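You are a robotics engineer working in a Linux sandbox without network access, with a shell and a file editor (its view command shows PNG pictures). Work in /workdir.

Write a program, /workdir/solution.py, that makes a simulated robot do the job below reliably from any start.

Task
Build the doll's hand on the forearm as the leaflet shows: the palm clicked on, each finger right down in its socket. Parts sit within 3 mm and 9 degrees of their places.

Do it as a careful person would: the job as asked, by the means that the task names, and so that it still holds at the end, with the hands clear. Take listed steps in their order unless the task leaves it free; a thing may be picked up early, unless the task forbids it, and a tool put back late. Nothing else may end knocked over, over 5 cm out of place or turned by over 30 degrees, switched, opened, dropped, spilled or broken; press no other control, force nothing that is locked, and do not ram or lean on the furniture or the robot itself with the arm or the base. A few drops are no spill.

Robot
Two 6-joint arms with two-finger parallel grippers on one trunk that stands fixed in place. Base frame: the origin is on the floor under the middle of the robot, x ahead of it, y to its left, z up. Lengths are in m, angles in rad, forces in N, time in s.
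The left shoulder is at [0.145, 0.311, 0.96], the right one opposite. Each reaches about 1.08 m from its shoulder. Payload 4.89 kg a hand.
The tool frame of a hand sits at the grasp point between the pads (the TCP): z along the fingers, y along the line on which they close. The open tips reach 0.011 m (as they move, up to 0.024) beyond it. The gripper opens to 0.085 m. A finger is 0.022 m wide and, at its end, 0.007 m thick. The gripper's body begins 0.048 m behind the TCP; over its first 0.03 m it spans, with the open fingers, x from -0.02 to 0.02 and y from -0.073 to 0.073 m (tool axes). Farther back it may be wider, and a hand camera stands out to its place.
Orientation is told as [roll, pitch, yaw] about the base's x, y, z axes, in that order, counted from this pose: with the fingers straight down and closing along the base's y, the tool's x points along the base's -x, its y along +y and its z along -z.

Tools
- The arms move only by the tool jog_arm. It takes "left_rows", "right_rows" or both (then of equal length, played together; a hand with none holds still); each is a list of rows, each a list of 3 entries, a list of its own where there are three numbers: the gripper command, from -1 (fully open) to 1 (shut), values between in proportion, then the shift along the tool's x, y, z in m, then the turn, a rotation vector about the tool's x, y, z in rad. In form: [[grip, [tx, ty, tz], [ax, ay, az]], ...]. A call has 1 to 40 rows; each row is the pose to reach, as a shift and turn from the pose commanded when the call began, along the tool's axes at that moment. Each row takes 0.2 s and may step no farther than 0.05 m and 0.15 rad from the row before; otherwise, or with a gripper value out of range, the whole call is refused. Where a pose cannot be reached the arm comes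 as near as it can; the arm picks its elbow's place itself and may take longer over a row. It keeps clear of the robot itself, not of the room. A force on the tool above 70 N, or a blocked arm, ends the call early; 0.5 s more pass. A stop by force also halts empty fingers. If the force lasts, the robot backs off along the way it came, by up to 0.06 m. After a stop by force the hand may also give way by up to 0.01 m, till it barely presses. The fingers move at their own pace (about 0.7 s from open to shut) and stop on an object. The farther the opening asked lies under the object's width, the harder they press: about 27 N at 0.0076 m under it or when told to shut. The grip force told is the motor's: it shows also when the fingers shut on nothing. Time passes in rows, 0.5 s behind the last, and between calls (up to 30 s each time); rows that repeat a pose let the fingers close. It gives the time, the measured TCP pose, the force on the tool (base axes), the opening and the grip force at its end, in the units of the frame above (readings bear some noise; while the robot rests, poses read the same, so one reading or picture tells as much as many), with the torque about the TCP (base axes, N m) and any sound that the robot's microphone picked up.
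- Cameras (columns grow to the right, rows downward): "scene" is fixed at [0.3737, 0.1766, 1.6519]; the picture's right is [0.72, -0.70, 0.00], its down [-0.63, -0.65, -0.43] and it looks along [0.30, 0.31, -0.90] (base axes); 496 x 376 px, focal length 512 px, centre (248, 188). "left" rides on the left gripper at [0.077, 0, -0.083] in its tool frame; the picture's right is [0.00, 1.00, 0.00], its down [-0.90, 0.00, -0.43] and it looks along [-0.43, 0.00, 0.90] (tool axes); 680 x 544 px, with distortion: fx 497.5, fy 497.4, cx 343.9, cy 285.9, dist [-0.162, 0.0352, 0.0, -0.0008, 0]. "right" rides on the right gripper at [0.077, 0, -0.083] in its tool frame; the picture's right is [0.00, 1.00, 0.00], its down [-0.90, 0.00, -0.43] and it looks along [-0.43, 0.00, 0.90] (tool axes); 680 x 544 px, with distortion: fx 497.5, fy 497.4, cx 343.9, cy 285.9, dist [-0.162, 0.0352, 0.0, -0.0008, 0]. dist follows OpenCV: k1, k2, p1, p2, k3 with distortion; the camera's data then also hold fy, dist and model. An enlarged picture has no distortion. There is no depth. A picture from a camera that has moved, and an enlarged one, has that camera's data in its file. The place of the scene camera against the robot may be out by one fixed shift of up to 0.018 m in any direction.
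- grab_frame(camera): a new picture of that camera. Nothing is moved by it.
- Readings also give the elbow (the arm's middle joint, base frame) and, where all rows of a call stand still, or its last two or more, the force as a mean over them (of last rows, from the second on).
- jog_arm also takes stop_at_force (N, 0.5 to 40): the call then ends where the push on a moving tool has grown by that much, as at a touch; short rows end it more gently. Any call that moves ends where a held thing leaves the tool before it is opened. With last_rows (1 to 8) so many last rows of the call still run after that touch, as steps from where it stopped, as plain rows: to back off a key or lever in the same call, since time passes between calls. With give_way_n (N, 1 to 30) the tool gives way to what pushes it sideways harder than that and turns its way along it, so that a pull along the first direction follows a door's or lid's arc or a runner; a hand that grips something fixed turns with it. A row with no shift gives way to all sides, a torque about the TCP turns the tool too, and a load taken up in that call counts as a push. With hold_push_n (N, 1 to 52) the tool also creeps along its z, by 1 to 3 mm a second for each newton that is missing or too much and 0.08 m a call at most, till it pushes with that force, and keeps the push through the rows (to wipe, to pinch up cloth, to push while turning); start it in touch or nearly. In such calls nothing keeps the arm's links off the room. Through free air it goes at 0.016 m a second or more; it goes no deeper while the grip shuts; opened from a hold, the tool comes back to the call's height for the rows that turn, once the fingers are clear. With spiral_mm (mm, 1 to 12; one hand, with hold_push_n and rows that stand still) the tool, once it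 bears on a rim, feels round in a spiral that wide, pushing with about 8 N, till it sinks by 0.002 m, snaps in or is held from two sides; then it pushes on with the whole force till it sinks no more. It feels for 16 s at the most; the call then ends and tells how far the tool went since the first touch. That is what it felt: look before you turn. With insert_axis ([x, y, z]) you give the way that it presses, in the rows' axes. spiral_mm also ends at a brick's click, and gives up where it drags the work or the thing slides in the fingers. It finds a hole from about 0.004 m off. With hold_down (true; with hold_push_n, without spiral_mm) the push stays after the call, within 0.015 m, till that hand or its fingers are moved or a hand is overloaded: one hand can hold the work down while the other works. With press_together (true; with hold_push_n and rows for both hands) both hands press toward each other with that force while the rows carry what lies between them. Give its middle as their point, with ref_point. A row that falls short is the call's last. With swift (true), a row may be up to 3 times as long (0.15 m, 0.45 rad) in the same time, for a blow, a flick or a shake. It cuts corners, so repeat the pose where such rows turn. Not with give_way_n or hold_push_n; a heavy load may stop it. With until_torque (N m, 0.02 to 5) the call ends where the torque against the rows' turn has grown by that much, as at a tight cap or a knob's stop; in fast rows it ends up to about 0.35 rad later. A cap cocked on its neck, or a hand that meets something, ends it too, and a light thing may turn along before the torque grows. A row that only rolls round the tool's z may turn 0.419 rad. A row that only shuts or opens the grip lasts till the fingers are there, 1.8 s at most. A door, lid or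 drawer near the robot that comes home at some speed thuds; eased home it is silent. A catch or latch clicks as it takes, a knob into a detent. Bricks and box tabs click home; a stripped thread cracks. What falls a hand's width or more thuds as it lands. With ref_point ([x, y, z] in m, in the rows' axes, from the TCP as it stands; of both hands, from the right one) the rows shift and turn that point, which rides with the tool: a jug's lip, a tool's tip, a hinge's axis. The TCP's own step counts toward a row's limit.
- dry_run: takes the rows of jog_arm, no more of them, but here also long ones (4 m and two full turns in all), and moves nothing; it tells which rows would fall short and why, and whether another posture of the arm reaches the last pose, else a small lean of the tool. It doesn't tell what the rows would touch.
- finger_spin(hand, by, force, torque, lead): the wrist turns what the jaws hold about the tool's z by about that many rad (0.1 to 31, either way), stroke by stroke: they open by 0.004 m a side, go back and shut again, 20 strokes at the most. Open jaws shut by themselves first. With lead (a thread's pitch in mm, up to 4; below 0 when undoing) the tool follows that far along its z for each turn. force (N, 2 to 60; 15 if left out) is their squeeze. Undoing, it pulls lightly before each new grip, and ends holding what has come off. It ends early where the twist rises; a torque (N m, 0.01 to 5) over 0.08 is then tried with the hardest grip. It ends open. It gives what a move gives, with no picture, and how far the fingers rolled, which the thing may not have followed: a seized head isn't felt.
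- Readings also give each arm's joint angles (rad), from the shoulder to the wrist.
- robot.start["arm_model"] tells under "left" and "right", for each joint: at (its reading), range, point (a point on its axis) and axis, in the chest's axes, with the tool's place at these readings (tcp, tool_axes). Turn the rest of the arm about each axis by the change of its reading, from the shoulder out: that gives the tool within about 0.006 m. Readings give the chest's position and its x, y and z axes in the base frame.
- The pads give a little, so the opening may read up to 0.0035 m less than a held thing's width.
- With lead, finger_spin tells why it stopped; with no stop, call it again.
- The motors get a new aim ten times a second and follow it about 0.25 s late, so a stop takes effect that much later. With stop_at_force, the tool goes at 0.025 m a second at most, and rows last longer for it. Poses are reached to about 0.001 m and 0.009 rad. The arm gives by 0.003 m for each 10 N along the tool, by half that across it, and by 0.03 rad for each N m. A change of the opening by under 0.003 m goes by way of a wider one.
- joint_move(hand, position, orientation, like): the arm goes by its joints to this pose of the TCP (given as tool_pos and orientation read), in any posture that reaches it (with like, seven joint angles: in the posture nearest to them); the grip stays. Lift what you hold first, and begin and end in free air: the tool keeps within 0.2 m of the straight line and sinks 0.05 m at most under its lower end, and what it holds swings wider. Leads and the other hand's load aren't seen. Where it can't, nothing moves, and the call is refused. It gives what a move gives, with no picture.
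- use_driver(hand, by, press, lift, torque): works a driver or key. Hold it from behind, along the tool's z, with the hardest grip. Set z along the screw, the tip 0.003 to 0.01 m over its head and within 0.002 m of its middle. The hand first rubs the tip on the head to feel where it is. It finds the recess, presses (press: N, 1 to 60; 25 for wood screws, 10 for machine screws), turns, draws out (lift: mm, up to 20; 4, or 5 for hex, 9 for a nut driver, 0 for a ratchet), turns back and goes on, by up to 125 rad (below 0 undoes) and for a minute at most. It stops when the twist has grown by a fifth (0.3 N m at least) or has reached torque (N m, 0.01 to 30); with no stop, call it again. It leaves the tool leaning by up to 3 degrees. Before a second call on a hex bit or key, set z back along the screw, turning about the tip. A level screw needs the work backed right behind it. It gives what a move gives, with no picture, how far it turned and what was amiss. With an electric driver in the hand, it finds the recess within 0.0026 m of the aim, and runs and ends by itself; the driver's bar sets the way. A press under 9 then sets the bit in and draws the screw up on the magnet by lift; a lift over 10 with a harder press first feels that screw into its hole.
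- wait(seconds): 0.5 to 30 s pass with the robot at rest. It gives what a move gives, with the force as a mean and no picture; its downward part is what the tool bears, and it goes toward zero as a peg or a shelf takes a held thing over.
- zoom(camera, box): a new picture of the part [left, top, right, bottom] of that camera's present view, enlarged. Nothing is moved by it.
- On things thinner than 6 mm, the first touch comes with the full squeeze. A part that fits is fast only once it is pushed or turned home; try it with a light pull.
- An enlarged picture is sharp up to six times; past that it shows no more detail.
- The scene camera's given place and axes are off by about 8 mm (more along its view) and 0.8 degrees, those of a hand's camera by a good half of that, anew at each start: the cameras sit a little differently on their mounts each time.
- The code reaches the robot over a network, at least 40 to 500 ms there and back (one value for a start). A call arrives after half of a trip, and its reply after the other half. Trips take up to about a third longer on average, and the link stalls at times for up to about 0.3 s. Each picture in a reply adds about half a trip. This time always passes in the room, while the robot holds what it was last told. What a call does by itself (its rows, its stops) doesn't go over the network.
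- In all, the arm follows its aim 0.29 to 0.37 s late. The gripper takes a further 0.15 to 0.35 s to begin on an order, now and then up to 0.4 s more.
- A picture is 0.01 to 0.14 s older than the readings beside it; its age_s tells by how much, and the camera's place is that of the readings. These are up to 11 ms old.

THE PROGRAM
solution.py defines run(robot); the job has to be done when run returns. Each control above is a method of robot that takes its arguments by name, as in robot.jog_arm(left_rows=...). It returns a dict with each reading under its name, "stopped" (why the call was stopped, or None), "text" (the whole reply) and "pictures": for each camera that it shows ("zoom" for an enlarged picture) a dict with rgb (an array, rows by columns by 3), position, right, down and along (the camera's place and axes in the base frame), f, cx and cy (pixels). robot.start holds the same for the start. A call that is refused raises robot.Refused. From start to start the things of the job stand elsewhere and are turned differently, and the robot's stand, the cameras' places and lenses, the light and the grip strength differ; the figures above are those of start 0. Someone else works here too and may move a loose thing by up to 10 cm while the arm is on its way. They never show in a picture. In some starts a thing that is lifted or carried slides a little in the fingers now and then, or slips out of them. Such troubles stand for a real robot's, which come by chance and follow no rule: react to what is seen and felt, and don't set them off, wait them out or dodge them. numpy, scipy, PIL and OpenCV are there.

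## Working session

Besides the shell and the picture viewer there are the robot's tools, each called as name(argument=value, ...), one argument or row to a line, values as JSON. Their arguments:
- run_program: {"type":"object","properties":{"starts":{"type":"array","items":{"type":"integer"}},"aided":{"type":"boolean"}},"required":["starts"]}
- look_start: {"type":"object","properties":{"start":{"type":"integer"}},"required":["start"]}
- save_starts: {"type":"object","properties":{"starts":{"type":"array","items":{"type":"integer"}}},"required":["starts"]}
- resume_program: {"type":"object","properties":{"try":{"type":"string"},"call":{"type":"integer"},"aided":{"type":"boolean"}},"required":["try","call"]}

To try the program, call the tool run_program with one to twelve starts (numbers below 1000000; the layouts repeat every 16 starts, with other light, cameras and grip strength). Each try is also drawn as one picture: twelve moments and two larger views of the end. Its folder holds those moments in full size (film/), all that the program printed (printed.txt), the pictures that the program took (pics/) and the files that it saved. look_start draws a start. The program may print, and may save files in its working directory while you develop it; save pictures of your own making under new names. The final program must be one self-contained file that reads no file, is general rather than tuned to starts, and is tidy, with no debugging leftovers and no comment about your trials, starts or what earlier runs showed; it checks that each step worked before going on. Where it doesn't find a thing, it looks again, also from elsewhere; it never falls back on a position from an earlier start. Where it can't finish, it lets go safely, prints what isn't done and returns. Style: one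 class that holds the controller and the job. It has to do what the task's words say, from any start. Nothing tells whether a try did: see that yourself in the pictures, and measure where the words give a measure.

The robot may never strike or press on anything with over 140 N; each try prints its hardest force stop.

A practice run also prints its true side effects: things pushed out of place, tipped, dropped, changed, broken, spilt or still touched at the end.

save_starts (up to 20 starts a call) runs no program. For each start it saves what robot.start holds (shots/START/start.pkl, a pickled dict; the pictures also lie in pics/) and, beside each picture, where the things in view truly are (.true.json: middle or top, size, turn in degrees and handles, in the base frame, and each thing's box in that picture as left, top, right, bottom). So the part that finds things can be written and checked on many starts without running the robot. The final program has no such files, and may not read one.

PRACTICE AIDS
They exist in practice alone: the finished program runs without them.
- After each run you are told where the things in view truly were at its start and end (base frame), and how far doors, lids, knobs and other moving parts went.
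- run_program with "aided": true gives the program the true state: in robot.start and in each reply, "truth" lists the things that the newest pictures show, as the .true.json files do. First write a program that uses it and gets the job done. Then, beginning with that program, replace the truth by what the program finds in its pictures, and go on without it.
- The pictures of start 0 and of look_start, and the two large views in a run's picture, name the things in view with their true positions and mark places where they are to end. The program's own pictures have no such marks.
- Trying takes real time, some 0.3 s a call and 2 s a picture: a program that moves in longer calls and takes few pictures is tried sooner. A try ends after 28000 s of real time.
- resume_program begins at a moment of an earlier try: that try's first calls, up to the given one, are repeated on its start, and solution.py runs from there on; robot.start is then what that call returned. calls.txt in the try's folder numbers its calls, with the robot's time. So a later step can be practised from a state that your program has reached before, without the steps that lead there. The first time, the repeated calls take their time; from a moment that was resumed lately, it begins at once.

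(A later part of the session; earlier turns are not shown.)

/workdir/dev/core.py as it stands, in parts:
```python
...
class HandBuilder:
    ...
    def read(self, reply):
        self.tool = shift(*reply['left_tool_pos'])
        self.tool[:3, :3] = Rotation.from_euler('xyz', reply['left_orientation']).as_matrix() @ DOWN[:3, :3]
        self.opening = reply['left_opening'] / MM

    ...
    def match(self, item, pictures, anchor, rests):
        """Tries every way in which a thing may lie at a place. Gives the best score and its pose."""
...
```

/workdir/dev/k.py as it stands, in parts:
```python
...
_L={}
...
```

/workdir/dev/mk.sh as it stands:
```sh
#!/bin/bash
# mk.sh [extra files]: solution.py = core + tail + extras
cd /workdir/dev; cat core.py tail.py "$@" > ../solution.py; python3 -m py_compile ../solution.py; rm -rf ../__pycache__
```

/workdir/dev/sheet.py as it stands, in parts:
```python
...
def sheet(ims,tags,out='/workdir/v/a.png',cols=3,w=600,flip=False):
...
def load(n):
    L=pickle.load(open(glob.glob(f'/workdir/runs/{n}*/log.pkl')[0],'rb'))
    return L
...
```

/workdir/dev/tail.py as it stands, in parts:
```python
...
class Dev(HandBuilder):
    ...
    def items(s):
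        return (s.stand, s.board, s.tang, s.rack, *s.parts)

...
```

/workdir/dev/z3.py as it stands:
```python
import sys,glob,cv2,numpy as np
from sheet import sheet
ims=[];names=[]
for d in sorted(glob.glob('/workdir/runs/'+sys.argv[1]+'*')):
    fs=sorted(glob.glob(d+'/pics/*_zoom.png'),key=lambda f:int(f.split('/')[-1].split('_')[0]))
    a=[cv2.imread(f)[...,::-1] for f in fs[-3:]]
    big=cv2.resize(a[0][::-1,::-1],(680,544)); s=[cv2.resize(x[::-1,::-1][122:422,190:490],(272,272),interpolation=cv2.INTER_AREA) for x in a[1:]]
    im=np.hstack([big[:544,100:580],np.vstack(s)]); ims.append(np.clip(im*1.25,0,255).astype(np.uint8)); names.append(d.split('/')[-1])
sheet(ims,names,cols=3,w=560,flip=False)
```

run_program(
  starts=[140,141,142,143,144,145,146,147,148,149,150,151],
  aided=false,
)

```text
start 140: the program ran to its end; ended at 569 s after 247 calls; force stops 0; side effects: none; picture: runs/042_start140/film.png
truly, at the start (base frame, m): forearm stand middle [0.627, 0.337, 0.783], turned -99.0 degrees; lace cuff middle [0.63, 0.211, 0.743], turned -106.0 degrees; purple-tipped finger middle [0.608, 0.493, 0.761], turned -97.0 degrees; pink-tipped finger middle [0.601, 0.445, 0.758], turned -97.0 degrees; red-tipped thumb middle [0.649, 0.463, 0.757], turned -97.0 degrees; yellow-tipped finger middle [0.697, 0.481, 0.764], turned -97.0 degrees; green-tipped finger middle [0.691, 0.434, 0.762], turned -97.0 degrees; gold ring middle [0.55, 0.199, 0.742], turned -169.0 degrees; doll palm middle [0.686, 0.19, 0.762], turned -106.0 degrees; small parts board middle [0.634, 0.209, 0.74], turned -106.0 degrees; finger rack middle [0.649, 0.463, 0.74], turned -97.0 degrees
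truly, at the end (base frame, m): forearm stand middle [0.627, 0.338, 0.783], turned -99.0 degrees; lace cuff middle [0.628, 0.338, 0.809], turned -90.0 degrees; purple-tipped finger middle [0.624, 0.316, 0.878], turned -59.0 degrees; pink-tipped finger middle [0.63, 0.36, 0.872], turned -44.0 degrees; red-tipped thumb middle [0.622, 0.304, 0.852], turned -59.0 degrees; yellow-tipped finger middle [0.626, 0.332, 0.885], turned -59.0 degrees; green-tipped finger middle [0.628, 0.346, 0.879], turned -52.0 degrees; gold ring middle [0.626, 0.331, 0.873], turned -78.0 degrees; doll palm middle [0.627, 0.334, 0.846], turned -99.0 degrees; finger rack middle [0.649, 0.463, 0.74], turned -97.0 degrees
The hand is built.

start 141: the program ran to its end; ended at 573 s after 231 calls; force stops 0; side effects: none; picture: runs/042_start141/film.png
truly, at the start (base frame, m): forearm stand middle [0.65, 0.373, 0.783], turned -106.0 degrees; lace cuff middle [0.604, 0.265, 0.743], turned 80.0 degrees; purple-tipped finger middle [0.66, 0.535, 0.761], turned -118.0 degrees; pink-tipped finger middle [0.637, 0.493, 0.758], turned -118.0 degrees; red-tipped thumb middle [0.688, 0.493, 0.757], turned -118.0 degrees; yellow-tipped finger middle [0.739, 0.493, 0.764], turned -118.0 degrees; green-tipped finger middle [0.716, 0.451, 0.762], turned -118.0 degrees; gold ring middle [0.585, 0.202, 0.734], turned -23.0 degrees; doll palm middle [0.714, 0.201, 0.762], turned -86.0 degrees; small parts board middle [0.65, 0.25, 0.74], turned -103.0 degrees; finger rack middle [0.688, 0.493, 0.74], turned -118.0 degrees
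truly, at the end (base frame, m): forearm stand middle [0.65, 0.373, 0.783], turned -106.0 degrees; lace cuff middle [0.65, 0.373, 0.809], turned 93.0 degrees; purple-tipped finger middle [0.644, 0.353, 0.878], turned -81.0 degrees; pink-tipped finger middle [0.656, 0.395, 0.872], turned -86.0 degrees; red-tipped thumb middle [0.64, 0.341, 0.852], turned -84.0 degrees; yellow-tipped finger middle [0.648, 0.368, 0.885], turned -81.0 degrees; green-tipped finger middle [0.652, 0.382, 0.88], turned -70.0 degrees; gold ring middle [0.648, 0.368, 0.874], turned -19.0 degrees; doll palm middle [0.649, 0.37, 0.846], turned -106.0 degrees; finger rack middle [0.687, 0.494, 0.74], turned -118.0 degrees
The hand is built.

start 142: the program ran to its end; ended at 609 s after 231 calls; force stops 0; side effects: none; picture: runs/042_start142/film.png
truly, at the start (base frame, m): forearm stand middle [0.657, 0.376, 0.783], turned -110.0 degrees; lace cuff middle [0.77, 0.185, 0.735], turned -126.0 degrees; purple-tipped finger middle [0.66, 0.517, 0.761], turned -104.0 degrees; pink-tipped finger middle [0.649, 0.471, 0.758], turned -104.0 degrees; red-tipped thumb middle [0.698, 0.483, 0.757], turned -104.0 degrees; yellow-tipped finger middle [0.748, 0.496, 0.764], turned -104.0 degrees; green-tipped finger middle [0.736, 0.449, 0.762], turned -104.0 degrees; gold ring middle [0.573, 0.344, 0.734], turned 142.0 degrees; doll palm middle [0.677, 0.185, 0.754], turned -61.0 degrees; small parts board middle [0.643, 0.252, 0.74], turned -99.0 degrees; finger rack middle [0.698, 0.483, 0.74], turned -104.0 degrees
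truly, at the end (base frame, m): forearm stand middle [0.657, 0.376, 0.783], turned -110.0 degrees; lace cuff middle [0.658, 0.376, 0.809], turned -110.0 degrees; purple-tipped finger middle [0.65, 0.356, 0.878], turned -64.0 degrees; pink-tipped finger middle [0.665, 0.398, 0.872], turned -60.0 degrees; red-tipped thumb middle [0.645, 0.344, 0.852], turned -56.0 degrees; yellow-tipped finger middle [0.655, 0.37, 0.885], turned -61.0 degrees; green-tipped finger middle [0.661, 0.384, 0.88], turned -67.0 degrees; gold ring middle [0.655, 0.371, 0.874], turned -158.0 degrees; doll palm middle [0.656, 0.372, 0.846], turned -110.0 degrees; finger rack middle [0.698, 0.484, 0.74], turned -104.0 degrees
The hand is built.

start 143: the program ran to its end; ended at 2821 s after 835 calls; force stops 0; side effects: hd palm on the floor; picture: runs/042_start143/film.png
truly, at the start (base frame, m): forearm stand middle [0.844, 0.199, 0.783], turned -175.0 degrees; lace cuff middle [0.69, 0.07, 0.735], turned 127.0 degrees; purple-tipped finger middle [0.922, 0.316, 0.761], turned -144.0 degrees; pink-tipped finger middle [0.883, 0.288, 0.758], turned -144.0 degrees; red-tipped thumb middle [0.929, 0.266, 0.757], turned -144.0 degrees; yellow-tipped finger middle [0.975, 0.243, 0.764], turned -144.0 degrees; green-tipped finger middle [0.936, 0.215, 0.762], turned -144.0 degrees; gold ring middle [0.709, 0.184, 0.742], turned 140.0 degrees; doll palm middle [0.752, 0.052, 0.762], turned -73.0 degrees; small parts board middle [0.733, 0.123, 0.74], turned -144.0 degrees
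truly, at the end (base frame, m): forearm stand middle [0.844, 0.199, 0.783], turned -175.0 degrees; lace cuff middle [0.844, 0.2, 0.809], turned 79.0 degrees; purple-tipped finger middle [0.922, 0.316, 0.761], turned -144.0 degrees; pink-tipped finger middle [0.883, 0.288, 0.758], turned -144.0 degrees; red-tipped thumb middle [0.929, 0.266, 0.757], turned -144.0 degrees; yellow-tipped finger middle [0.975, 0.243, 0.764], turned -144.0 degrees; green-tipped finger middle [0.936, 0.215, 0.762], turned -144.0 degrees; gold ring middle [0.709, 0.184, 0.742], turned 140.0 degrees; doll palm middle [0.521, -0.227, 0.008], turned 151.0 degrees; small parts board middle [0.733, 0.123, 0.74], turned -144.0 degrees; finger rack middle [0.929, 0.266, 0.74], turned -144.0 degrees
Setback: the palm slipped out
Setback: there is no room to take the palm
Stopped: the palm is nowhere to be seen. Not done: palm, pink finger, red finger, green finger, yellow finger, purple finger, ring

start 144: the program ran to its end; ended at 580 s after 232 calls; force stops 0; side effects: none; picture: runs/042_start144/film.png
truly, at the start (base frame, m): forearm stand middle [0.681, 0.385, 0.783], turned -113.0 degrees; lace cuff middle [0.563, 0.218, 0.74], turned -9.0 degrees; purple-tipped finger middle [0.638, 0.519, 0.761], turned -98.0 degrees; pink-tipped finger middle [0.632, 0.471, 0.758], turned -98.0 degrees; red-tipped thumb middle [0.68, 0.489, 0.757], turned -98.0 degrees; yellow-tipped finger middle [0.728, 0.506, 0.764], turned -98.0 degrees; green-tipped finger middle [0.721, 0.458, 0.762], turned -98.0 degrees; gold ring middle [0.79, 0.181, 0.734], turned 141.0 degrees; doll palm middle [0.6, 0.283, 0.762], turned -69.0 degrees; finger rack middle [0.68, 0.489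, 0.74], turned -98.0 degrees; small parts board middle [0.643, 0.252, 0.74], turned -99.0 degrees; closed laptop middle [0.762, 0.746, 0.738], turned -9.0 degrees
truly, at the end (base frame, m): forearm stand middle [0.681, 0.385, 0.783], turned -113.0 degrees; lace cuff middle [0.681, 0.385, 0.809], turned -59.0 degrees; purple-tipped finger middle [0.672, 0.364, 0.878], turned -66.0 degrees; pink-tipped finger middle [0.69, 0.406, 0.871], turned -64.0 degrees; red-tipped thumb middle [0.668, 0.353, 0.852], turned -57.0 degrees; yellow-tipped finger middle [0.679, 0.379, 0.885], turned -62.0 degrees; green-tipped finger middle [0.685, 0.393, 0.879], turned -65.0 degrees; gold ring middle [0.679, 0.379, 0.873], turned -147.0 degrees; doll palm middle [0.68, 0.381, 0.846], turned -113.0 degrees; finger rack middle [0.68, 0.489, 0.74], turned -98.0 degrees; closed laptop middle [0.762, 0.746, 0.738], turned -9.0 degrees; small parts board middle [0.643, 0.252, 0.74], turned -99.0 degrees
The hand is built.

start 145: the program ran to its end; ended at 580 s after 249 calls; force stops 0; side effects: none; picture: runs/042_start145/film.png
truly, at the start (base frame, m): forearm stand middle [0.621, 0.335, 0.783], turned -123.0 degrees; lace cuff middle [0.611, 0.238, 0.743], turned -104.0 degrees; purple-tipped finger middle [0.605, 0.487, 0.761], turned -99.0 degrees; pink-tipped finger middle [0.598, 0.439, 0.758], turned -99.0 degrees; red-tipped thumb middle [0.646, 0.456, 0.757], turned -99.0 degrees; yellow-tipped finger middle [0.694, 0.473, 0.764], turned -99.0 degrees; green-tipped finger middle [0.687, 0.425, 0.762], turned -99.0 degrees; gold ring middle [0.538, 0.167, 0.734], turned -43.0 degrees; doll palm middle [0.664, 0.17, 0.754], turned 159.0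 degrees; small parts board middle [0.614, 0.237, 0.74], turned -104.0 degrees; finger rack middle [0.646, 0.456, 0.74], turned -99.0 degrees
truly, at the end (base frame, m): forearm stand middle [0.621, 0.335, 0.783], turned -123.0 degrees; lace cuff middle [0.621, 0.335, 0.809], turned -95.0 degrees; purple-tipped finger middle [0.61, 0.318, 0.878], turned -72.0 degrees; pink-tipped finger middle [0.633, 0.355, 0.872], turned -73.0 degrees; red-tipped thumb middle [0.602, 0.307, 0.852], turned -68.0 degrees; yellow-tipped finger middle [0.617, 0.33, 0.885], turned -81.0 degrees; green-tipped finger middle [0.625, 0.343, 0.88], turned -76.0 degrees; gold ring middle [0.617, 0.33, 0.874], turned 32.0 degrees; doll palm middle [0.619, 0.332, 0.846], turned -123.0 degrees; finger rack middle [0.646, 0.456, 0.74], turned -99.0 degrees
The hand is built.

start 146: the program ran to its end; ended at 573 s after 231 calls; force stops 0; side effects: none; picture: runs/042_start146/film.png
truly, at the start (base frame, m): forearm stand middle [0.662, 0.373, 0.783], turned -99.0 degrees; lace cuff middle [0.637, 0.256, 0.743], turned -104.0 degrees; purple-tipped finger middle [0.646, 0.525, 0.761], turned -103.0 degrees; pink-tipped finger middle [0.636, 0.478, 0.758], turned -103.0 degrees; red-tipped thumb middle [0.685, 0.491, 0.757], turned -103.0 degrees; yellow-tipped finger middle [0.734, 0.504, 0.764], turned -103.0 degrees; green-tipped finger middle [0.723, 0.458, 0.762], turned -103.0 degrees; gold ring middle [0.56, 0.254, 0.742], turned 32.0 degrees; doll palm middle [0.7, 0.206, 0.762], turned -165.0 degrees; small parts board middle [0.641, 0.255, 0.74], turned -104.0 degrees; finger rack middle [0.685, 0.491, 0.74], turned -103.0 degrees; closed laptop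 middle [0.762, 0.746, 0.738], turned -9.0 degrees
truly, at the end (base frame, m): forearm stand middle [0.662, 0.373, 0.783], turned -99.0 degrees; lace cuff middle [0.663, 0.372, 0.809], turned -95.0 degrees; purple-tipped finger middle [0.659, 0.352, 0.878], turned -56.0 degrees; pink-tipped finger middle [0.666, 0.396, 0.872], turned -46.0 degrees; red-tipped thumb middle [0.657, 0.34, 0.852], turned -43.0 degrees; yellow-tipped finger middle [0.662, 0.367, 0.885], turned -54.0 degrees; green-tipped finger middle [0.663, 0.381, 0.88], turned -51.0 degrees; gold ring middle [0.662, 0.367, 0.873], turned 115.0 degrees; doll palm middle [0.662, 0.369, 0.846], turned -99.0 degrees; finger rack middle [0.685, 0.491, 0.74], turned -103.0 degrees; closed laptop middle [0.762, 0.746, 0.738], turned -9.0 degrees
The hand is built.

start 147: the program ran to its end; ended at 565 s after 250 calls; force stops 0; side effects: none; picture: runs/042_start147/film.png
truly, at the start (base frame, m): forearm stand middle [0.627, 0.423, 0.783], turned -100.0 degrees; lace cuff middle [0.604, 0.288, 0.743], turned -99.0 degrees; purple-tipped finger middle [0.605, 0.557, 0.761], turned -99.0 degrees; pink-tipped finger middle [0.598, 0.51, 0.758], turned -99.0 degrees; red-tipped thumb middle [0.646, 0.527, 0.757], turned -99.0 degrees; yellow-tipped finger middle [0.694, 0.543, 0.764], turned -99.0 degrees; green-tipped finger middle [0.687, 0.496, 0.762], turned -99.0 degrees; gold ring middle [0.639, 0.245, 0.742], turned 66.0 degrees; doll palm middle [0.698, 0.229, 0.754], turned 3.0 degrees; finger rack middle [0.646, 0.527, 0.74], turned -99.0 degrees; small parts board middle [0.608, 0.288, 0.74], turned -99.0 degrees
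truly, at the end (base frame, m): forearm stand middle [0.627, 0.423, 0.783], turned -100.0 degrees; lace cuff middle [0.627, 0.423, 0.809], turned -83.0 degrees; purple-tipped finger middle [0.624, 0.402, 0.878], turned -59.0 degrees; pink-tipped finger middle [0.631, 0.445, 0.872], turned -59.0 degrees; red-tipped thumb middle [0.621, 0.389, 0.852], turned -47.0 degrees; yellow-tipped finger middle [0.626, 0.417, 0.885], turned -60.0 degrees; green-tipped finger middle [0.629, 0.431, 0.88], turned -44.0 degrees; gold ring middle [0.626, 0.416, 0.874], turned 142.0 degrees; doll palm middle [0.627, 0.419, 0.846], turned -100.0 degrees; finger rack middle [0.646, 0.527, 0.74], turned -99.0 degrees
The hand is built.

start 148: the program ran to its end; ended at 596 s after 232 calls; force stops 0; side effects: none; picture: runs/042_start148/film.png
truly, at the start (base frame, m): forearm stand middle [0.663, 0.391, 0.783], turned -121.0 degrees; lace cuff middle [0.653, 0.266, 0.743], turned -101.0 degrees; purple-tipped finger middle [0.632, 0.517, 0.761], turned -87.0 degrees; pink-tipped finger middle [0.635, 0.469, 0.758], turned -87.0 degrees; red-tipped thumb middle [0.679, 0.496, 0.757], turned -87.0 degrees; yellow-tipped finger middle [0.722, 0.523, 0.764], turned -87.0 degrees; green-tipped finger middle [0.725, 0.475, 0.762], turned -87.0 degrees; gold ring middle [0.789, 0.203, 0.734], turned -48.0 degrees; doll palm middle [0.711, 0.251, 0.762], turned -101.0 degrees; finger rack middle [0.679, 0.496, 0.74], turned -87.0 degrees; small parts board middle [0.657, 0.265, 0.74], turned -101.0 degrees
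truly, at the end (base frame, m): forearm stand middle [0.663, 0.391, 0.783], turned -121.0 degrees; lace cuff middle [0.664, 0.392, 0.809], turned -89.0 degrees; purple-tipped finger middle [0.652, 0.373, 0.878], turned -58.0 degrees; pink-tipped finger middle [0.675, 0.41, 0.872], turned -30.0 degrees; red-tipped thumb middle [0.646, 0.362, 0.852], turned -53.0 degrees; yellow-tipped finger middle [0.66, 0.385, 0.885], turned -68.0 degrees; green-tipped finger middle [0.668, 0.399, 0.879], turned -65.0 degrees; gold ring middle [0.66, 0.386, 0.873], turned 21.0 degrees; doll palm middle [0.661, 0.387, 0.846], turned -121.0 degrees; finger rack middle [0.678, 0.497, 0.74], turned -87.0 degrees; small parts board middle [0.657, 0.265, 0.74], turned -101.0 degrees
The hand is built.

start 149: the program ran to its end; ended at 572 s after 249 calls; force stops 0; side effects: none; picture: runs/042_start149/film.png
truly, at the start (base frame, m): forearm stand middle [0.634, 0.415, 0.783], turned -107.0 degrees; lace cuff middle [0.585, 0.293, 0.743], turned 162.0 degrees; purple-tipped finger middle [0.605, 0.557, 0.761], turned -99.0 degrees; pink-tipped finger middle [0.598, 0.51, 0.758], turned -99.0 degrees; red-tipped thumb middle [0.646, 0.527, 0.757], turned -99.0 degrees; yellow-tipped finger middle [0.694, 0.543, 0.764], turned -99.0 degrees; green-tipped finger middle [0.687, 0.496, 0.762], turned -99.0 degrees; gold ring middle [0.683, 0.212, 0.734], turned -165.0 degrees; doll palm middle [0.737, 0.245, 0.754], turned 155.0 degrees; finger rack middle [0.646, 0.527, 0.74], turned -99.0 degrees; small parts board middle [0.607, 0.296, 0.74], turned -86.0 degrees
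truly, at the end (base frame, m): forearm stand middle [0.634, 0.415, 0.783], turned -108.0 degrees; lace cuff middle [0.633, 0.414, 0.809], turned 154.0 degrees; purple-tipped finger middle [0.628, 0.395, 0.878], turned -65.0 degrees; pink-tipped finger middle [0.641, 0.437, 0.872], turned -63.0 degrees; red-tipped thumb middle [0.624, 0.383, 0.852], turned -58.0 degrees; yellow-tipped finger middle [0.631, 0.409, 0.885], turned -37.0 degrees; green-tipped finger middle [0.636, 0.422, 0.88], turned -32.0 degrees; gold ring middle [0.631, 0.408, 0.874], turned -143.0 degrees; doll palm middle [0.633, 0.411, 0.846], turned -107.0 degrees; finger rack middle [0.648, 0.526, 0.74], turned -98.0 degrees; small parts board middle [0.607, 0.296, 0.74], turned -86.0 degrees
Setback: the ring is not where it was
The hand is built.

start 150: the program ran to its end; ended at 623 s after 278 calls; force stops 0; side effects: none; picture: runs/042_start150/film.png
truly, at the start (base frame, m): forearm stand middle [0.656, 0.37, 0.783], turned -78.0 degrees; lace cuff middle [0.604, 0.211, 0.741], turned 114.0 degrees; purple-tipped finger middle [0.647, 0.523, 0.761], turned -107.0 degrees; pink-tipped finger middle [0.633, 0.477, 0.758], turned -107.0 degrees; red-tipped thumb middle [0.683, 0.486, 0.757], turned -107.0 degrees; yellow-tipped finger middle [0.733, 0.496, 0.764], turned -107.0 degrees; green-tipped finger middle [0.719, 0.45, 0.762], turned -107.0 degrees; gold ring middle [0.659, 0.193, 0.734], turned 120.0 degrees; doll palm middle [0.698, 0.24, 0.762], turned -99.0 degrees; small parts board middle [0.643, 0.252, 0.74], turned -99.0 degrees; finger rack middle [0.683, 0.486, 0.74], turned -107.0 degrees
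truly, at the end (base frame, m): forearm stand middle [0.656, 0.37, 0.783], turned -78.0 degrees; lace cuff middle [0.655, 0.37, 0.809], turned -134.0 degrees; purple-tipped finger middle [0.661, 0.35, 0.878], turned -36.0 degrees; pink-tipped finger middle [0.651, 0.393, 0.871], turned -63.0 degrees; red-tipped thumb middle [0.663, 0.337, 0.852], turned -56.0 degrees; yellow-tipped finger middle [0.657, 0.364, 0.885], turned -35.0 degrees; green-tipped finger middle [0.654, 0.379, 0.88], turned -41.0 degrees; gold ring middle [0.658, 0.365, 0.873], turned -89.0 degrees; doll palm middle [0.657, 0.366, 0.846], turned -78.0 degrees; finger rack middle [0.683, 0.486, 0.74], turned -107.0 degrees
Setback: the ring is not where it was
The hand is built.

start 151: the program ran to its end; ended at 609 s after 248 calls; force stops 0; side effects: none; picture: runs/042_start151/film.png
truly, at the start (base frame, m): forearm stand middle [0.598, 0.381, 0.783], turned -98.0 degrees; lace cuff middle [0.757, 0.202, 0.735], turned 60.0 degrees; purple-tipped finger middle [0.608, 0.561, 0.761], turned -97.0 degrees; pink-tipped finger middle [0.603, 0.513, 0.758], turned -97.0 degrees; red-tipped thumb middle [0.65, 0.531, 0.757], turned -97.0 degrees; yellow-tipped finger middle [0.698, 0.55, 0.764], turned -97.0 degrees; green-tipped finger middle [0.692, 0.502, 0.762], turned -97.0 degrees; gold ring middle [0.527, 0.329, 0.738], turned 14.0 degrees; doll palm middle [0.663, 0.275, 0.762], turned -99.0 degrees; finger rack middle [0.65, 0.531, 0.74], turned -97.0 degrees; small parts board middle [0.608, 0.288, 0.74], turned -99.0 degrees
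truly, at the end (base frame, m): forearm stand middle [0.598, 0.381, 0.783], turned -98.0 degrees; lace cuff middle [0.599, 0.381, 0.809], turned 44.0 degrees; purple-tipped finger middle [0.595, 0.36, 0.878], turned -56.0 degrees; pink-tipped finger middle [0.601, 0.404, 0.871], turned -50.0 degrees; red-tipped thumb middle [0.593, 0.348, 0.852], turned -58.0 degrees; yellow-tipped finger middle [0.597, 0.375, 0.885], turned -48.0 degrees; green-tipped finger middle [0.599, 0.39, 0.88], turned -23.0 degrees; gold ring middle [0.597, 0.375, 0.873], turned 93.0 degrees; doll palm middle [0.598, 0.377, 0.846], turned -98.0 degrees; finger rack middle [0.65, 0.531, 0.74], turned -97.0 degrees; small parts board middle [0.608, 0.288, 0.74], turned -99.0 degrees
Setback: the cuff is not where it was
The hand is built.
```

View /workdir/runs/042_start143/film.png

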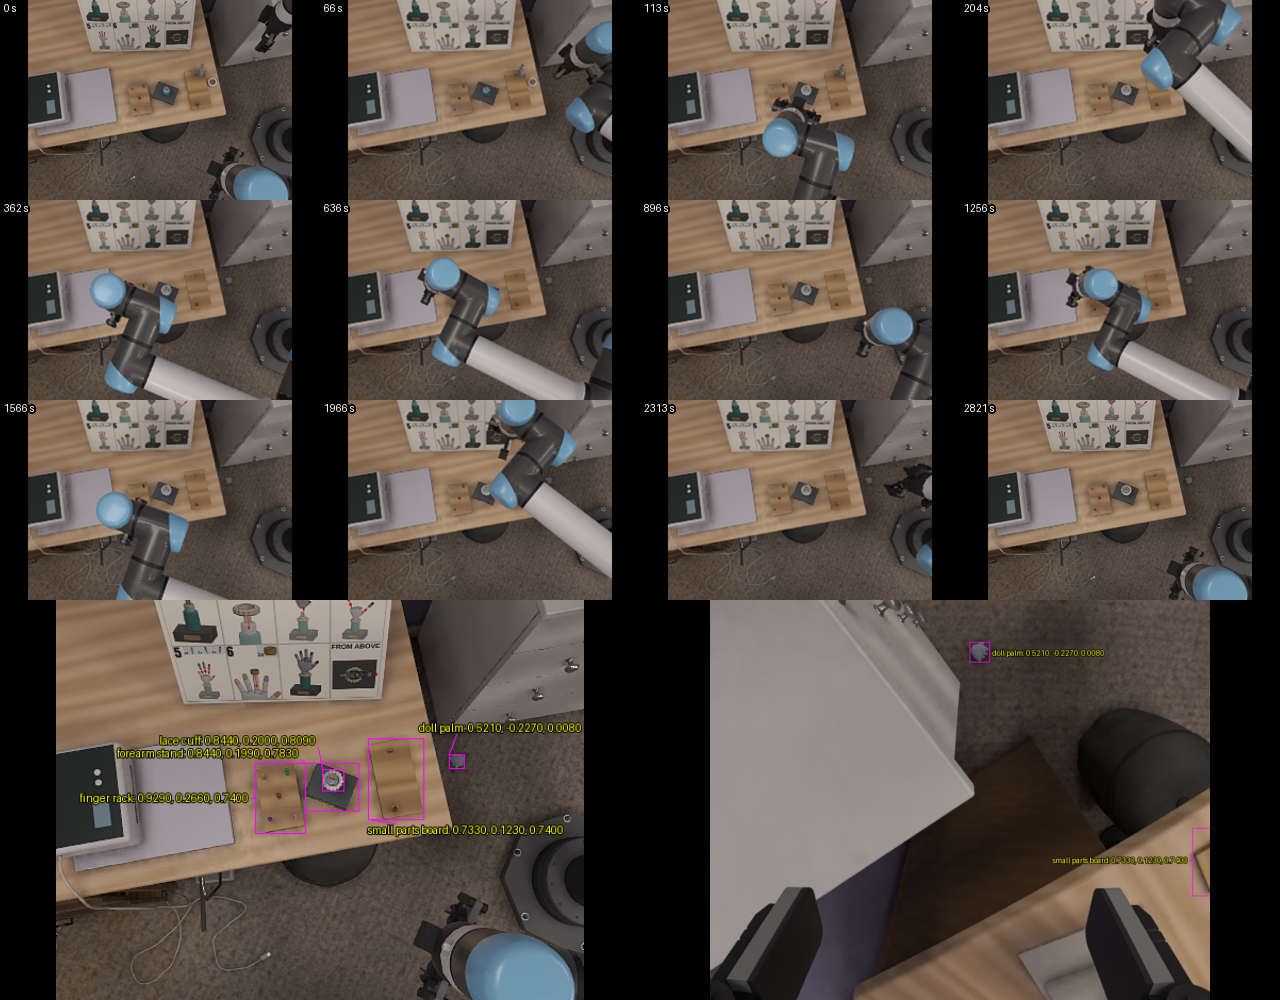

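```bash
cd /workdir/runs/042_start143; ls; sed -n 50,110p calls.txt | cut -c1-230; ls pics | head -80 | tr '\n' ' '
```

```text
calls.txt
film
film.png
pics
printed.txt
solution.py
50 126.5 s jog_arm
51 132.0 s jog_arm
52 135.8 s jog_arm
53 135.9 s zoom
54 137.6 s jog_arm
55 139.9 s jog_arm
56 142.1 s jog_arm
57 144.2 s jog_arm
58 145.7 s jog_arm
59 148.0 s jog_arm
60 152.7 s jog_arm
61 152.8 s zoom
62 159.2 s jog_arm
63 159.4 s zoom
64 165.5 s jog_arm
65 165.7 s zoom
66 179.4 s jog_arm
67 179.6 s zoom
68 181.6 s jog_arm
69 181.7 s zoom
70 204.2 s jog_arm
71 204.3 s zoom
72 217.9 s jog_arm
73 218.0 s zoom
74 238.2 s jog_arm
75 238.4 s zoom
76 249.5 s jog_arm
77 249.7 s zoom
78 251.9 s jog_arm
79 252.1 s zoom
80 265.9 s jog_arm
81 266.1 s zoom
82 268.5 s jog_arm
83 268.6 s zoom
84 276.2 s jog_arm
85 276.4 s zoom
86 296.8 s jog_arm
87 296.9 s zoom
88 305.4 s jog_arm
89 305.5 s zoom
90 307.4 s jog_arm
91 307.5 s zoom
92 314.5 s jog_arm
93 314.6 s zoom
94 322.8 s jog_arm
95 322.9 s zoom
96 334.8 s jog_arm
97 335.0 s zoom
98 337.0 s jog_arm
99 337.1 s zoom
100 349.5 s jog_arm
101 349.7 s zoom
102 351.7 s jog_arm
103 351.9 s zoom
104 362.1 s jog_arm
105 362.3 s zoom
106 364.3 s jog_arm
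107 364.5 s zoom
108 369.1 s jog_arm
109 369.3 s zoom
110 371.4 s jog_arm
000_left.json 000_left.png 000_right.json 000_right.png 000_scene.json 000_scene.png 002_scene.json 002_scene.png 004_zoom.json 004_zoom.png 007_zoom.json 007_zoom.png 009_zoom.json 009_zoom.png 012_zoom.json 012_zoom.png 014_zoom.json 014_zoom.png 017_zoom.json 017_zoom.png 019_zoom.json 019_zoom.png 022_zoom.json 022_zoom.png 025_zoom.json 025_zoom.png 028_zoom.json 028_zoom.png 030_zoom.json 030_zoom.png 036_zoom.json 036_zoom.png 045_zoom.json 045_zoom.png 048_zoom.json 048_zoom.png 058_zoom.json 058_zoom.png 061_zoom.json 061_zoom.png 063_zoom.json 063_zoom.png 069_zoom.json 069_zoom.png 079_zoom.json 079_zoom.png 081_zoom.json 081_zoom.png 084_zoom.json 084_zoom.png 087_zoom.json 087_zoom.png 089_zoom.json 089_zoom.png 092_zoom.json 092_zoom.png 095_zoom.json 095_zoom.png 098_zoom.json 098_zoom.png 100_zoom.json 100_zoom.png 103_zoom.json 103_zoom.png 106_zoom.json 106_zoom.png 108_zoom.json 108_zoom.png 110_zoom.json 110_zoom.png 113_zoom.json 113_zoom.png 115_zoom.json 115_zoom.png 117_zoom.json 117_zoom.png 120_zoom.json 120_zoom.png 122_zoom.json 122_zoom.png 
```

```bash
cd /workdir/dev; sed -n 26,62p ../runs/042_start143/calls.txt | tr '\n' ';'; ls ../runs/042_start143/film; cat > w5.py <<'E'
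import sys,glob,cv2,json,numpy as np
from sheet import sheet
d=glob.glob('/workdir/runs/'+sys.argv[1]+'*')[0]; a,b=map(int,sys.argv[2:4])
fs=sorted(glob.glob(d+'/pics/*_zoom.png'),key=lambda f:int(f.split('/')[-1].split('_')[0]))
fs=[f for f in fs if a<=int(f.split('/')[-1].split('_')[0])<=b]
for f in fs: j=json.load(open(f[:-3]+'json')); print(f.split('/')[-1],np.round(j['position'],3),np.round(j['along'],2))
sheet([np.clip(cv2.imread(f)[...,::-1]*1.3,0,255).astype(np.uint8) for f in fs],[f.split('/')[-1] for f in fs],cols=int(sys.argv[4]) if len(sys.argv)>4 else 4,w=int(sys.argv[5]) if len(sys.argv)>5 else 400,flip=True)
E
python3 w5.py 042_start143 45 92
```

```text
26 69.2 s jog_arm;27 74.2 s jog_arm;28 74.3 s zoom;29 76.0 s jog_arm;30 78.3 s jog_arm;31 80.2 s jog_arm;32 82.4 s jog_arm;33 83.9 s jog_arm;34 87.6 s jog_arm;35 87.8 s zoom;36 89.5 s jog_arm;37 92.1 s jog_arm;38 92.3 s zoom;39 93.8 s jog_arm;40 102.5 s jog_arm;41 104.2 s jog_arm;42 106.2 s jog_arm;43 107.7 s jog_arm;44 113.2 s jog_arm;45 113.3 s zoom;46 119.5 s jog_arm;47 119.6 s zoom;48 121.6 s jog_arm;49 121.8 s zoom;50 126.5 s jog_arm;51 132.0 s jog_arm;52 135.8 s jog_arm;53 135.9 s zoom;54 137.6 s jog_arm;55 139.9 s jog_arm;56 142.1 s jog_arm;57 144.2 s jog_arm;58 145.7 s jog_arm;59 148.0 s jog_arm;60 152.7 s jog_arm;61 152.8 s zoom;62 159.2 s jog_arm;00_0s.png
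01_66s.png
02_113s.png
03_204s.png
04_362s.png
05_636s.png
06_896s.png
07_1256s.png
08_1566s.png
09_1966s.png
10_2313s.png
11_2821s.png
045_zoom.png [0.814 0.207 1.012] [ 0.4  -0.08 -0.91]
048_zoom.png [0.766 0.212 0.951] [ 0.43 -0.08 -0.9 ]
058_zoom.png [0.822 0.392 0.993] [ 0.05 -0.75 -0.66]
061_zoom.png [0.676 0.13  1.032] [ 0.33 -0.09 -0.94]
063_zoom.png [0.582 0.062 0.999] [ 0.53 -0.21 -0.82]
069_zoom.png [ 0.776 -0.019  0.909] [-0.13  0.4  -0.91]
079_zoom.png [0.729 0.214 1.104] [ 0.43 -0.04 -0.9 ]
081_zoom.png [0.821 0.392 0.992] [ 0.06 -0.75 -0.66]
084_zoom.png [0.66  0.126 1.087] [ 0.33 -0.09 -0.94]
087_zoom.png [0.527 0.087 0.921] [ 0.78 -0.33 -0.54]
089_zoom.png [0.408 0.087 0.921] [ 0.72 -0.43 -0.54]
092_zoom.png [0.732 0.07  1.087] [ 0.33 -0.1  -0.94]
```

View /workdir/v/a.png

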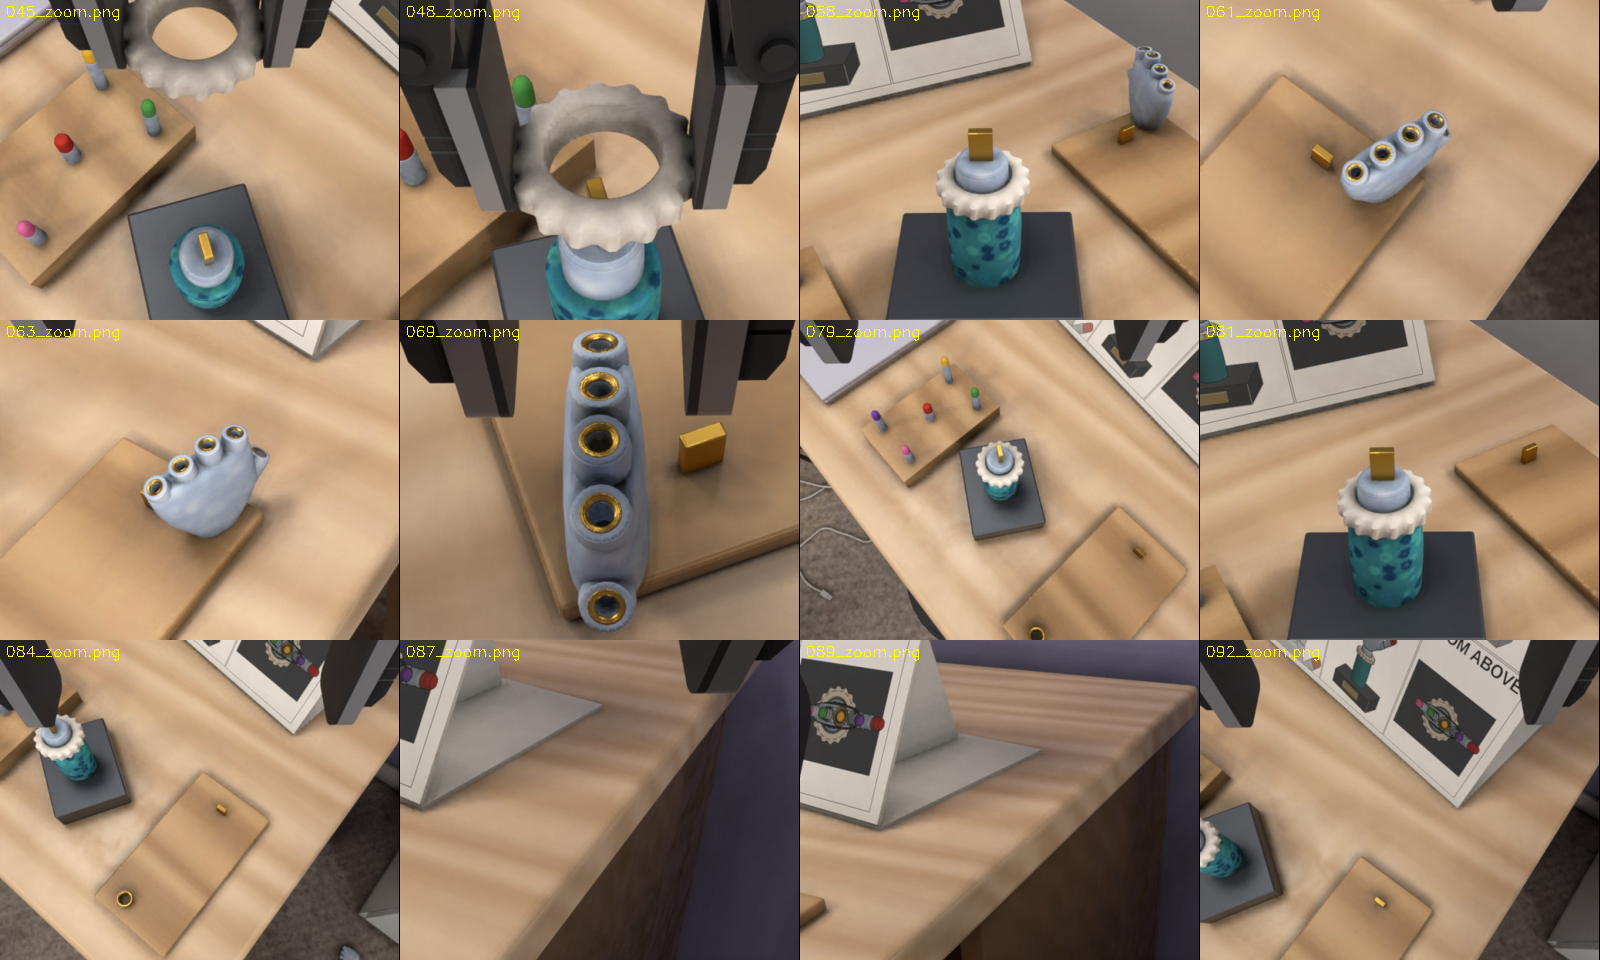

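```bash
cd /workdir/dev; echo "MAXCALLS = 72" > x_72.py; ./mk.sh x_72.py; sed -n 150,200p tail.py
```

```text
def run(robot):
    global OUT
    OUT = open('dbg.txt', 'w')
    spy = Spy(robot)
    if RESUME:
        spy.start, S, spy.n = pickle.loads(base64.b64decode(RESUME))
        spy.start['pictures']['left']['rgb'] = np.zeros((544, 680, 3), np.uint8)
    B = spy.B = Dev(spy)
    try:
        if RESUME:
            B.restore(S, robot.start if 'left_tool_pos' in robot.start else robot.wait(seconds=0.5))
        MAIN(B)
    except Exception:
        dbg(traceback.format_exc())
        print(traceback.format_exc()[-200:])
    print(f'calls {spy.n} pictures {len(spy.log)} t {spy.t:.0f} cpu {time.process_time():.0f}')
    pickle.dump(spy.log, open('log.pkl', 'wb'))
    start = {k: v for k, v in spy.start.items() if k not in ('pictures', 'truth')}
    start['pictures'] = {'left': {k: v for k, v in spy.start['pictures']['left'].items() if k != 'rgb'}}
    pickle.dump((start, spy.states), open('states.pkl', 'wb'))
```

run_program(
  starts=[143],
  aided=true,
)

```text
start 143: the program ran to its end; ended at 181 s after 72 calls; force stops 0; side effects: none; picture: runs/043_start143/film.png
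truly, at the start (base frame, m): forearm stand middle [0.844, 0.199, 0.783], turned -175.0 degrees; lace cuff middle [0.69, 0.07, 0.735], turned 127.0 degrees; purple-tipped finger middle [0.922, 0.316, 0.761], turned -144.0 degrees; pink-tipped finger middle [0.883, 0.288, 0.758], turned -144.0 degrees; red-tipped thumb middle [0.929, 0.266, 0.757], turned -144.0 degrees; yellow-tipped finger middle [0.975, 0.243, 0.764], turned -144.0 degrees; green-tipped finger middle [0.936, 0.215, 0.762], turned -144.0 degrees; gold ring middle [0.709, 0.184, 0.742], turned 140.0 degrees; doll palm middle [0.752, 0.052, 0.762], turned -73.0 degrees; small parts board middle [0.733, 0.123, 0.74], turned -144.0 degrees
truly, at the end (base frame, m): forearm stand middle [0.844, 0.199, 0.783], turned -175.0 degrees; lace cuff middle [0.844, 0.199, 0.809], turned 87.0 degrees; purple-tipped finger middle [0.922, 0.316, 0.761], turned -144.0 degrees; pink-tipped finger middle [0.883, 0.288, 0.758], turned -144.0 degrees; red-tipped thumb middle [0.929, 0.266, 0.757], turned -144.0 degrees; yellow-tipped finger middle [0.975, 0.243, 0.764], turned -144.0 degrees; green-tipped finger middle [0.936, 0.215, 0.762], turned -144.0 degrees; gold ring middle [0.709, 0.184, 0.742], turned 140.0 degrees; doll palm middle [0.84, 0.199, 0.846], turned -175.0 degrees; finger rack middle [0.929, 0.266, 0.74], turned -144.0 degrees; small parts board middle [0.733, 0.123, 0.74], turned -144.0 degrees; hand leaflet middle [1.062, -0.009, 0.863], turned -153.0 degrees; closed laptop middle [1.167, 0.389, 0.738], turned -54.0 degrees
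File "solution.py", line 271, in jog
    reply = self.robot.jog_arm(left_rows=rows, **options)
  File "solution.py", line 1460, in call
    raise RuntimeError('call budget')
RuntimeError: call budget

calls 72 pictures 23 t 181 cpu 25
```

```bash
cd /workdir; cat > solution.py <<'E'
def run(robot):
    s = robot.start
    print({k: v for k, v in s.items() if k.startswith('left') and 'joint' not in k or k in ('t', 'stopped', 'heard')})
    r = robot.grab_frame(camera='left')
    print([t for t in r.get('truth', []) if 'palm' in t['name']])
E
```

```text
(no output)
```

resume_program(
  try="042_start143",
  call=57,
  aided=true,
)

```text
start 143: the program ran to its end; ended at 143 s after 1 calls; force stops 0; side effects: hd palm is still touched; picture: runs/044_start143/film.png
truly, at the start (base frame, m): forearm stand middle [0.844, 0.199, 0.783], turned -175.0 degrees; lace cuff middle [0.69, 0.07, 0.735], turned 127.0 degrees; purple-tipped finger middle [0.922, 0.316, 0.761], turned -144.0 degrees; pink-tipped finger middle [0.883, 0.288, 0.758], turned -144.0 degrees; red-tipped thumb middle [0.929, 0.266, 0.757], turned -144.0 degrees; yellow-tipped finger middle [0.975, 0.243, 0.764], turned -144.0 degrees; green-tipped finger middle [0.936, 0.215, 0.762], turned -144.0 degrees; gold ring middle [0.709, 0.184, 0.742], turned 140.0 degrees; doll palm middle [0.752, 0.052, 0.762], turned -73.0 degrees; small parts board middle [0.733, 0.123, 0.74], turned -144.0 degrees
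truly, at the end (base frame, m): forearm stand middle [0.844, 0.199, 0.783], turned -175.0 degrees; lace cuff middle [0.843, 0.2, 0.809], turned 79.0 degrees; gold ring middle [0.709, 0.184, 0.742], turned 140.0 degrees; doll palm middle [0.753, 0.051, 0.782], turned -73.0 degrees; small parts board middle [0.733, 0.123, 0.74], turned -144.0 degrees; finger rack middle [0.929, 0.266, 0.74], turned -144.0 degrees; hand leaflet middle [1.062, -0.009, 0.863], turned -153.0 degrees
{'stopped': None, 't': 143.0, 'left_tool_pos': [0.7519, 0.056, 0.8057], 'left_orientation': [0.01, 0.009, 1.88], 'left_force': [-0.1, 0.1, -0.4], 'left_moment': [0.02, 0.01, 0.0], 'left_opening': 0.0163, 'left_grip_force': 40.7, 'left_elbow': [0.3676, 0.3143, 1.2308]}
[{'name': 'doll palm', 'centre': [0.753, 0.051, 0.782], 'size': [0.055, 0.018, 0.048], 'yaw': -73.0, 'tilt': 1, 'foot_top_z': [0.758, 0.806]}]
```

resume_program(
  try="042_start143",
  call=58,
  aided=true,
)

```text
start 143: the program ran to its end; ended at 145 s after 1 calls; force stops 0; side effects: hd palm is still touched; picture: runs/045_start143/film.png
truly, at the start (base frame, m): forearm stand middle [0.844, 0.199, 0.783], turned -175.0 degrees; lace cuff middle [0.69, 0.07, 0.735], turned 127.0 degrees; purple-tipped finger middle [0.922, 0.316, 0.761], turned -144.0 degrees; pink-tipped finger middle [0.883, 0.288, 0.758], turned -144.0 degrees; red-tipped thumb middle [0.929, 0.266, 0.757], turned -144.0 degrees; yellow-tipped finger middle [0.975, 0.243, 0.764], turned -144.0 degrees; green-tipped finger middle [0.936, 0.215, 0.762], turned -144.0 degrees; gold ring middle [0.709, 0.184, 0.742], turned 140.0 degrees; doll palm middle [0.752, 0.052, 0.762], turned -73.0 degrees; small parts board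 middle [0.733, 0.123, 0.74], turned -144.0 degrees
truly, at the end (base frame, m): forearm stand middle [0.844, 0.199, 0.783], turned -175.0 degrees; lace cuff middle [0.843, 0.2, 0.809], turned 79.0 degrees; purple-tipped finger middle [0.922, 0.316, 0.761], turned -144.0 degrees; pink-tipped finger middle [0.883, 0.288, 0.758], turned -144.0 degrees; red-tipped thumb middle [0.929, 0.266, 0.757], turned -144.0 degrees; green-tipped finger middle [0.936, 0.215, 0.762], turned -144.0 degrees; doll palm middle [0.753, 0.053, 0.888], turned -72.0 degrees; small parts board middle [0.733, 0.123, 0.74], turned -144.0 degrees; finger rack middle [0.929, 0.266, 0.74], turned -144.0 degrees; hand leaflet middle [1.062, -0.009, 0.863], turned -153.0 degrees
{'stopped': None, 't': 144.4, 'left_tool_pos': [0.7515, 0.0576, 0.9117], 'left_orientation': [0.009, 0.011, 1.88], 'left_force': [0.0, 0.2, -0.4], 'left_moment': [0.01, 0.02, 0.0], 'left_opening': 0.0163, 'left_grip_force': 40.7, 'left_elbow': [0.3376, 0.3243, 1.2638]}
[{'name': 'doll palm', 'centre': [0.753, 0.053, 0.888], 'size': [0.055, 0.018, 0.048], 'yaw': -73.0, 'tilt': 1, 'foot_top_z': [0.864, 0.912]}]
```

```bash
cd /workdir/dev; cp core.py ../solution.py; cat > w6.py <<'E'
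from k import *
import os,k as K
rows=[]
key={'red finger':'thumb'}
for d in sorted(glob.glob('/workdir/runs/0[1-4]*')):
    if not os.path.exists(d+'/log.pkl') or not os.path.exists(d+'/dbg.txt'): continue
    n=os.path.basename(d); txt=open(d+'/dbg.txt').read().split('\n')
    if not any('DROP' in l or 'slipped out' in l for l in txt): continue
    try: L=load(n)
    except Exception: continue
    K._L.clear(); last=None
    for l in txt:
        m=re.match(r'    #(\d+) t=(\d+) .* at \[(.*?)\]',l)
        if m: last=(int(m[1]),float(m[2]),np.array(m[3].split(),float)/1e3,l)
        m=re.search(r'SETBACK (DROP )?the (.*?)( slipped out)?$',l)
        if m and (m[1] or m[3]) and last:
            name=m[2]; kk=key.get(name,name.split()[0]); pos=None
            for e in L:
                if e.get('n',0)>last[0]:
                    t=next((t for q,t in e['T'].items() if kk in q),None)
                    if t and t['at']>last[1]+1: pos=np.array(t['centre']); break
            rows.append((n,name,bool(m[1]),last[2][2]-0.73,None if pos is None else norm((pos-last[2])[:2]),None if pos is None else pos[2],last[3].split()[2]))
pickle.dump(rows,open('/tmp/w6.pkl','wb'))
for kind in ('cuff','palm','finger','ring'):
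    R=[r for r in rows if kind in r[1] and not r[0].startswith('041')]
    d=sorted(round(r[4]*1e3) for r in R if r[4] is not None and r[5]>0.7)
    print(kind,len(R),'floor',sum(r[5] is not None and r[5]<0.7 for r in R),'unseen',sum(r[5] is None for r in R),d)
print('chance slips',sum(not r[2] for r in rows))
E
python3 w6.py
```

```text
cuff 37 floor 0 unseen 0 [0, 0, 0, 1, 1, 1, 1, 1, 2, 2, 2, 2, 3, 3, 4, 4, 4, 5, 6, 11, 11, 17, 17, 27, 30, 33, 33, 34, 40, 41, 41, 42, 48, 57, 63, 64, 75]
palm 44 floor 0 unseen 0 [2, 3, 3, 4, 4, 4, 6, 6, 19, 19, 21, 21, 22, 22, 23, 26, 26, 27, 33, 33, 34, 35, 35, 36, 37, 40, 40, 40, 40, 42, 43, 45, 46, 48, 50, 53, 53, 64, 65, 67, 73, 74, 109, 122]
finger 159 floor 0 unseen 0 [1, 1, 3, 6, 7, 8, 9, 11, 12, 13, 15, 15, 17, 17, 17, 17, 17, 17, 17, 18, 18, 18, 19, 19, 19, 20, 20, 20, 20, 20, 20, 21, 21, 21, 21, 21, 21, 21, 21, 22, 22, 22, 22, 22, 22, 22, 22, 22, 22, 22, 22, 22, 22, 22, 22, 22, 22, 22, 22, 22, 22, 23, 23, 23, 23, 23, 23, 24, 24, 24, 25, 25, 25, 25, 25, 25, 25, 25, 25, 25, 26, 26, 26, 26, 26, 26, 26, 26, 26, 26, 26, 26, 26, 27, 27, 27, 27, 27, 27, 27, 27, 28, 28, 28, 28, 28, 28, 28, 28, 29, 29, 29, 29, 29, 29, 29, 29, 29, 30, 30, 31, 31, 31, 31, 31, 31, 31, 31, 31, 33, 33, 33, 34, 34, 34, 34, 35, 36, 36, 36, 37, 37, 37, 38, 39, 39, 40, 42, 42, 44, 47, 52, 60, 61, 62, 65, 65, 83, 118]
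ring 27 floor 0 unseen 0 [0, 0, 1, 1, 1, 1, 2, 3, 4, 6, 7, 12, 16, 19, 20, 21, 28, 29, 38, 49, 53, 86, 128, 161, 208, 234, 268]
chance slips 22
```

```bash
cd /workdir/dev; python3 z3.py 042; cmp core.py ../solution.py && echo same
```

```text
same
```

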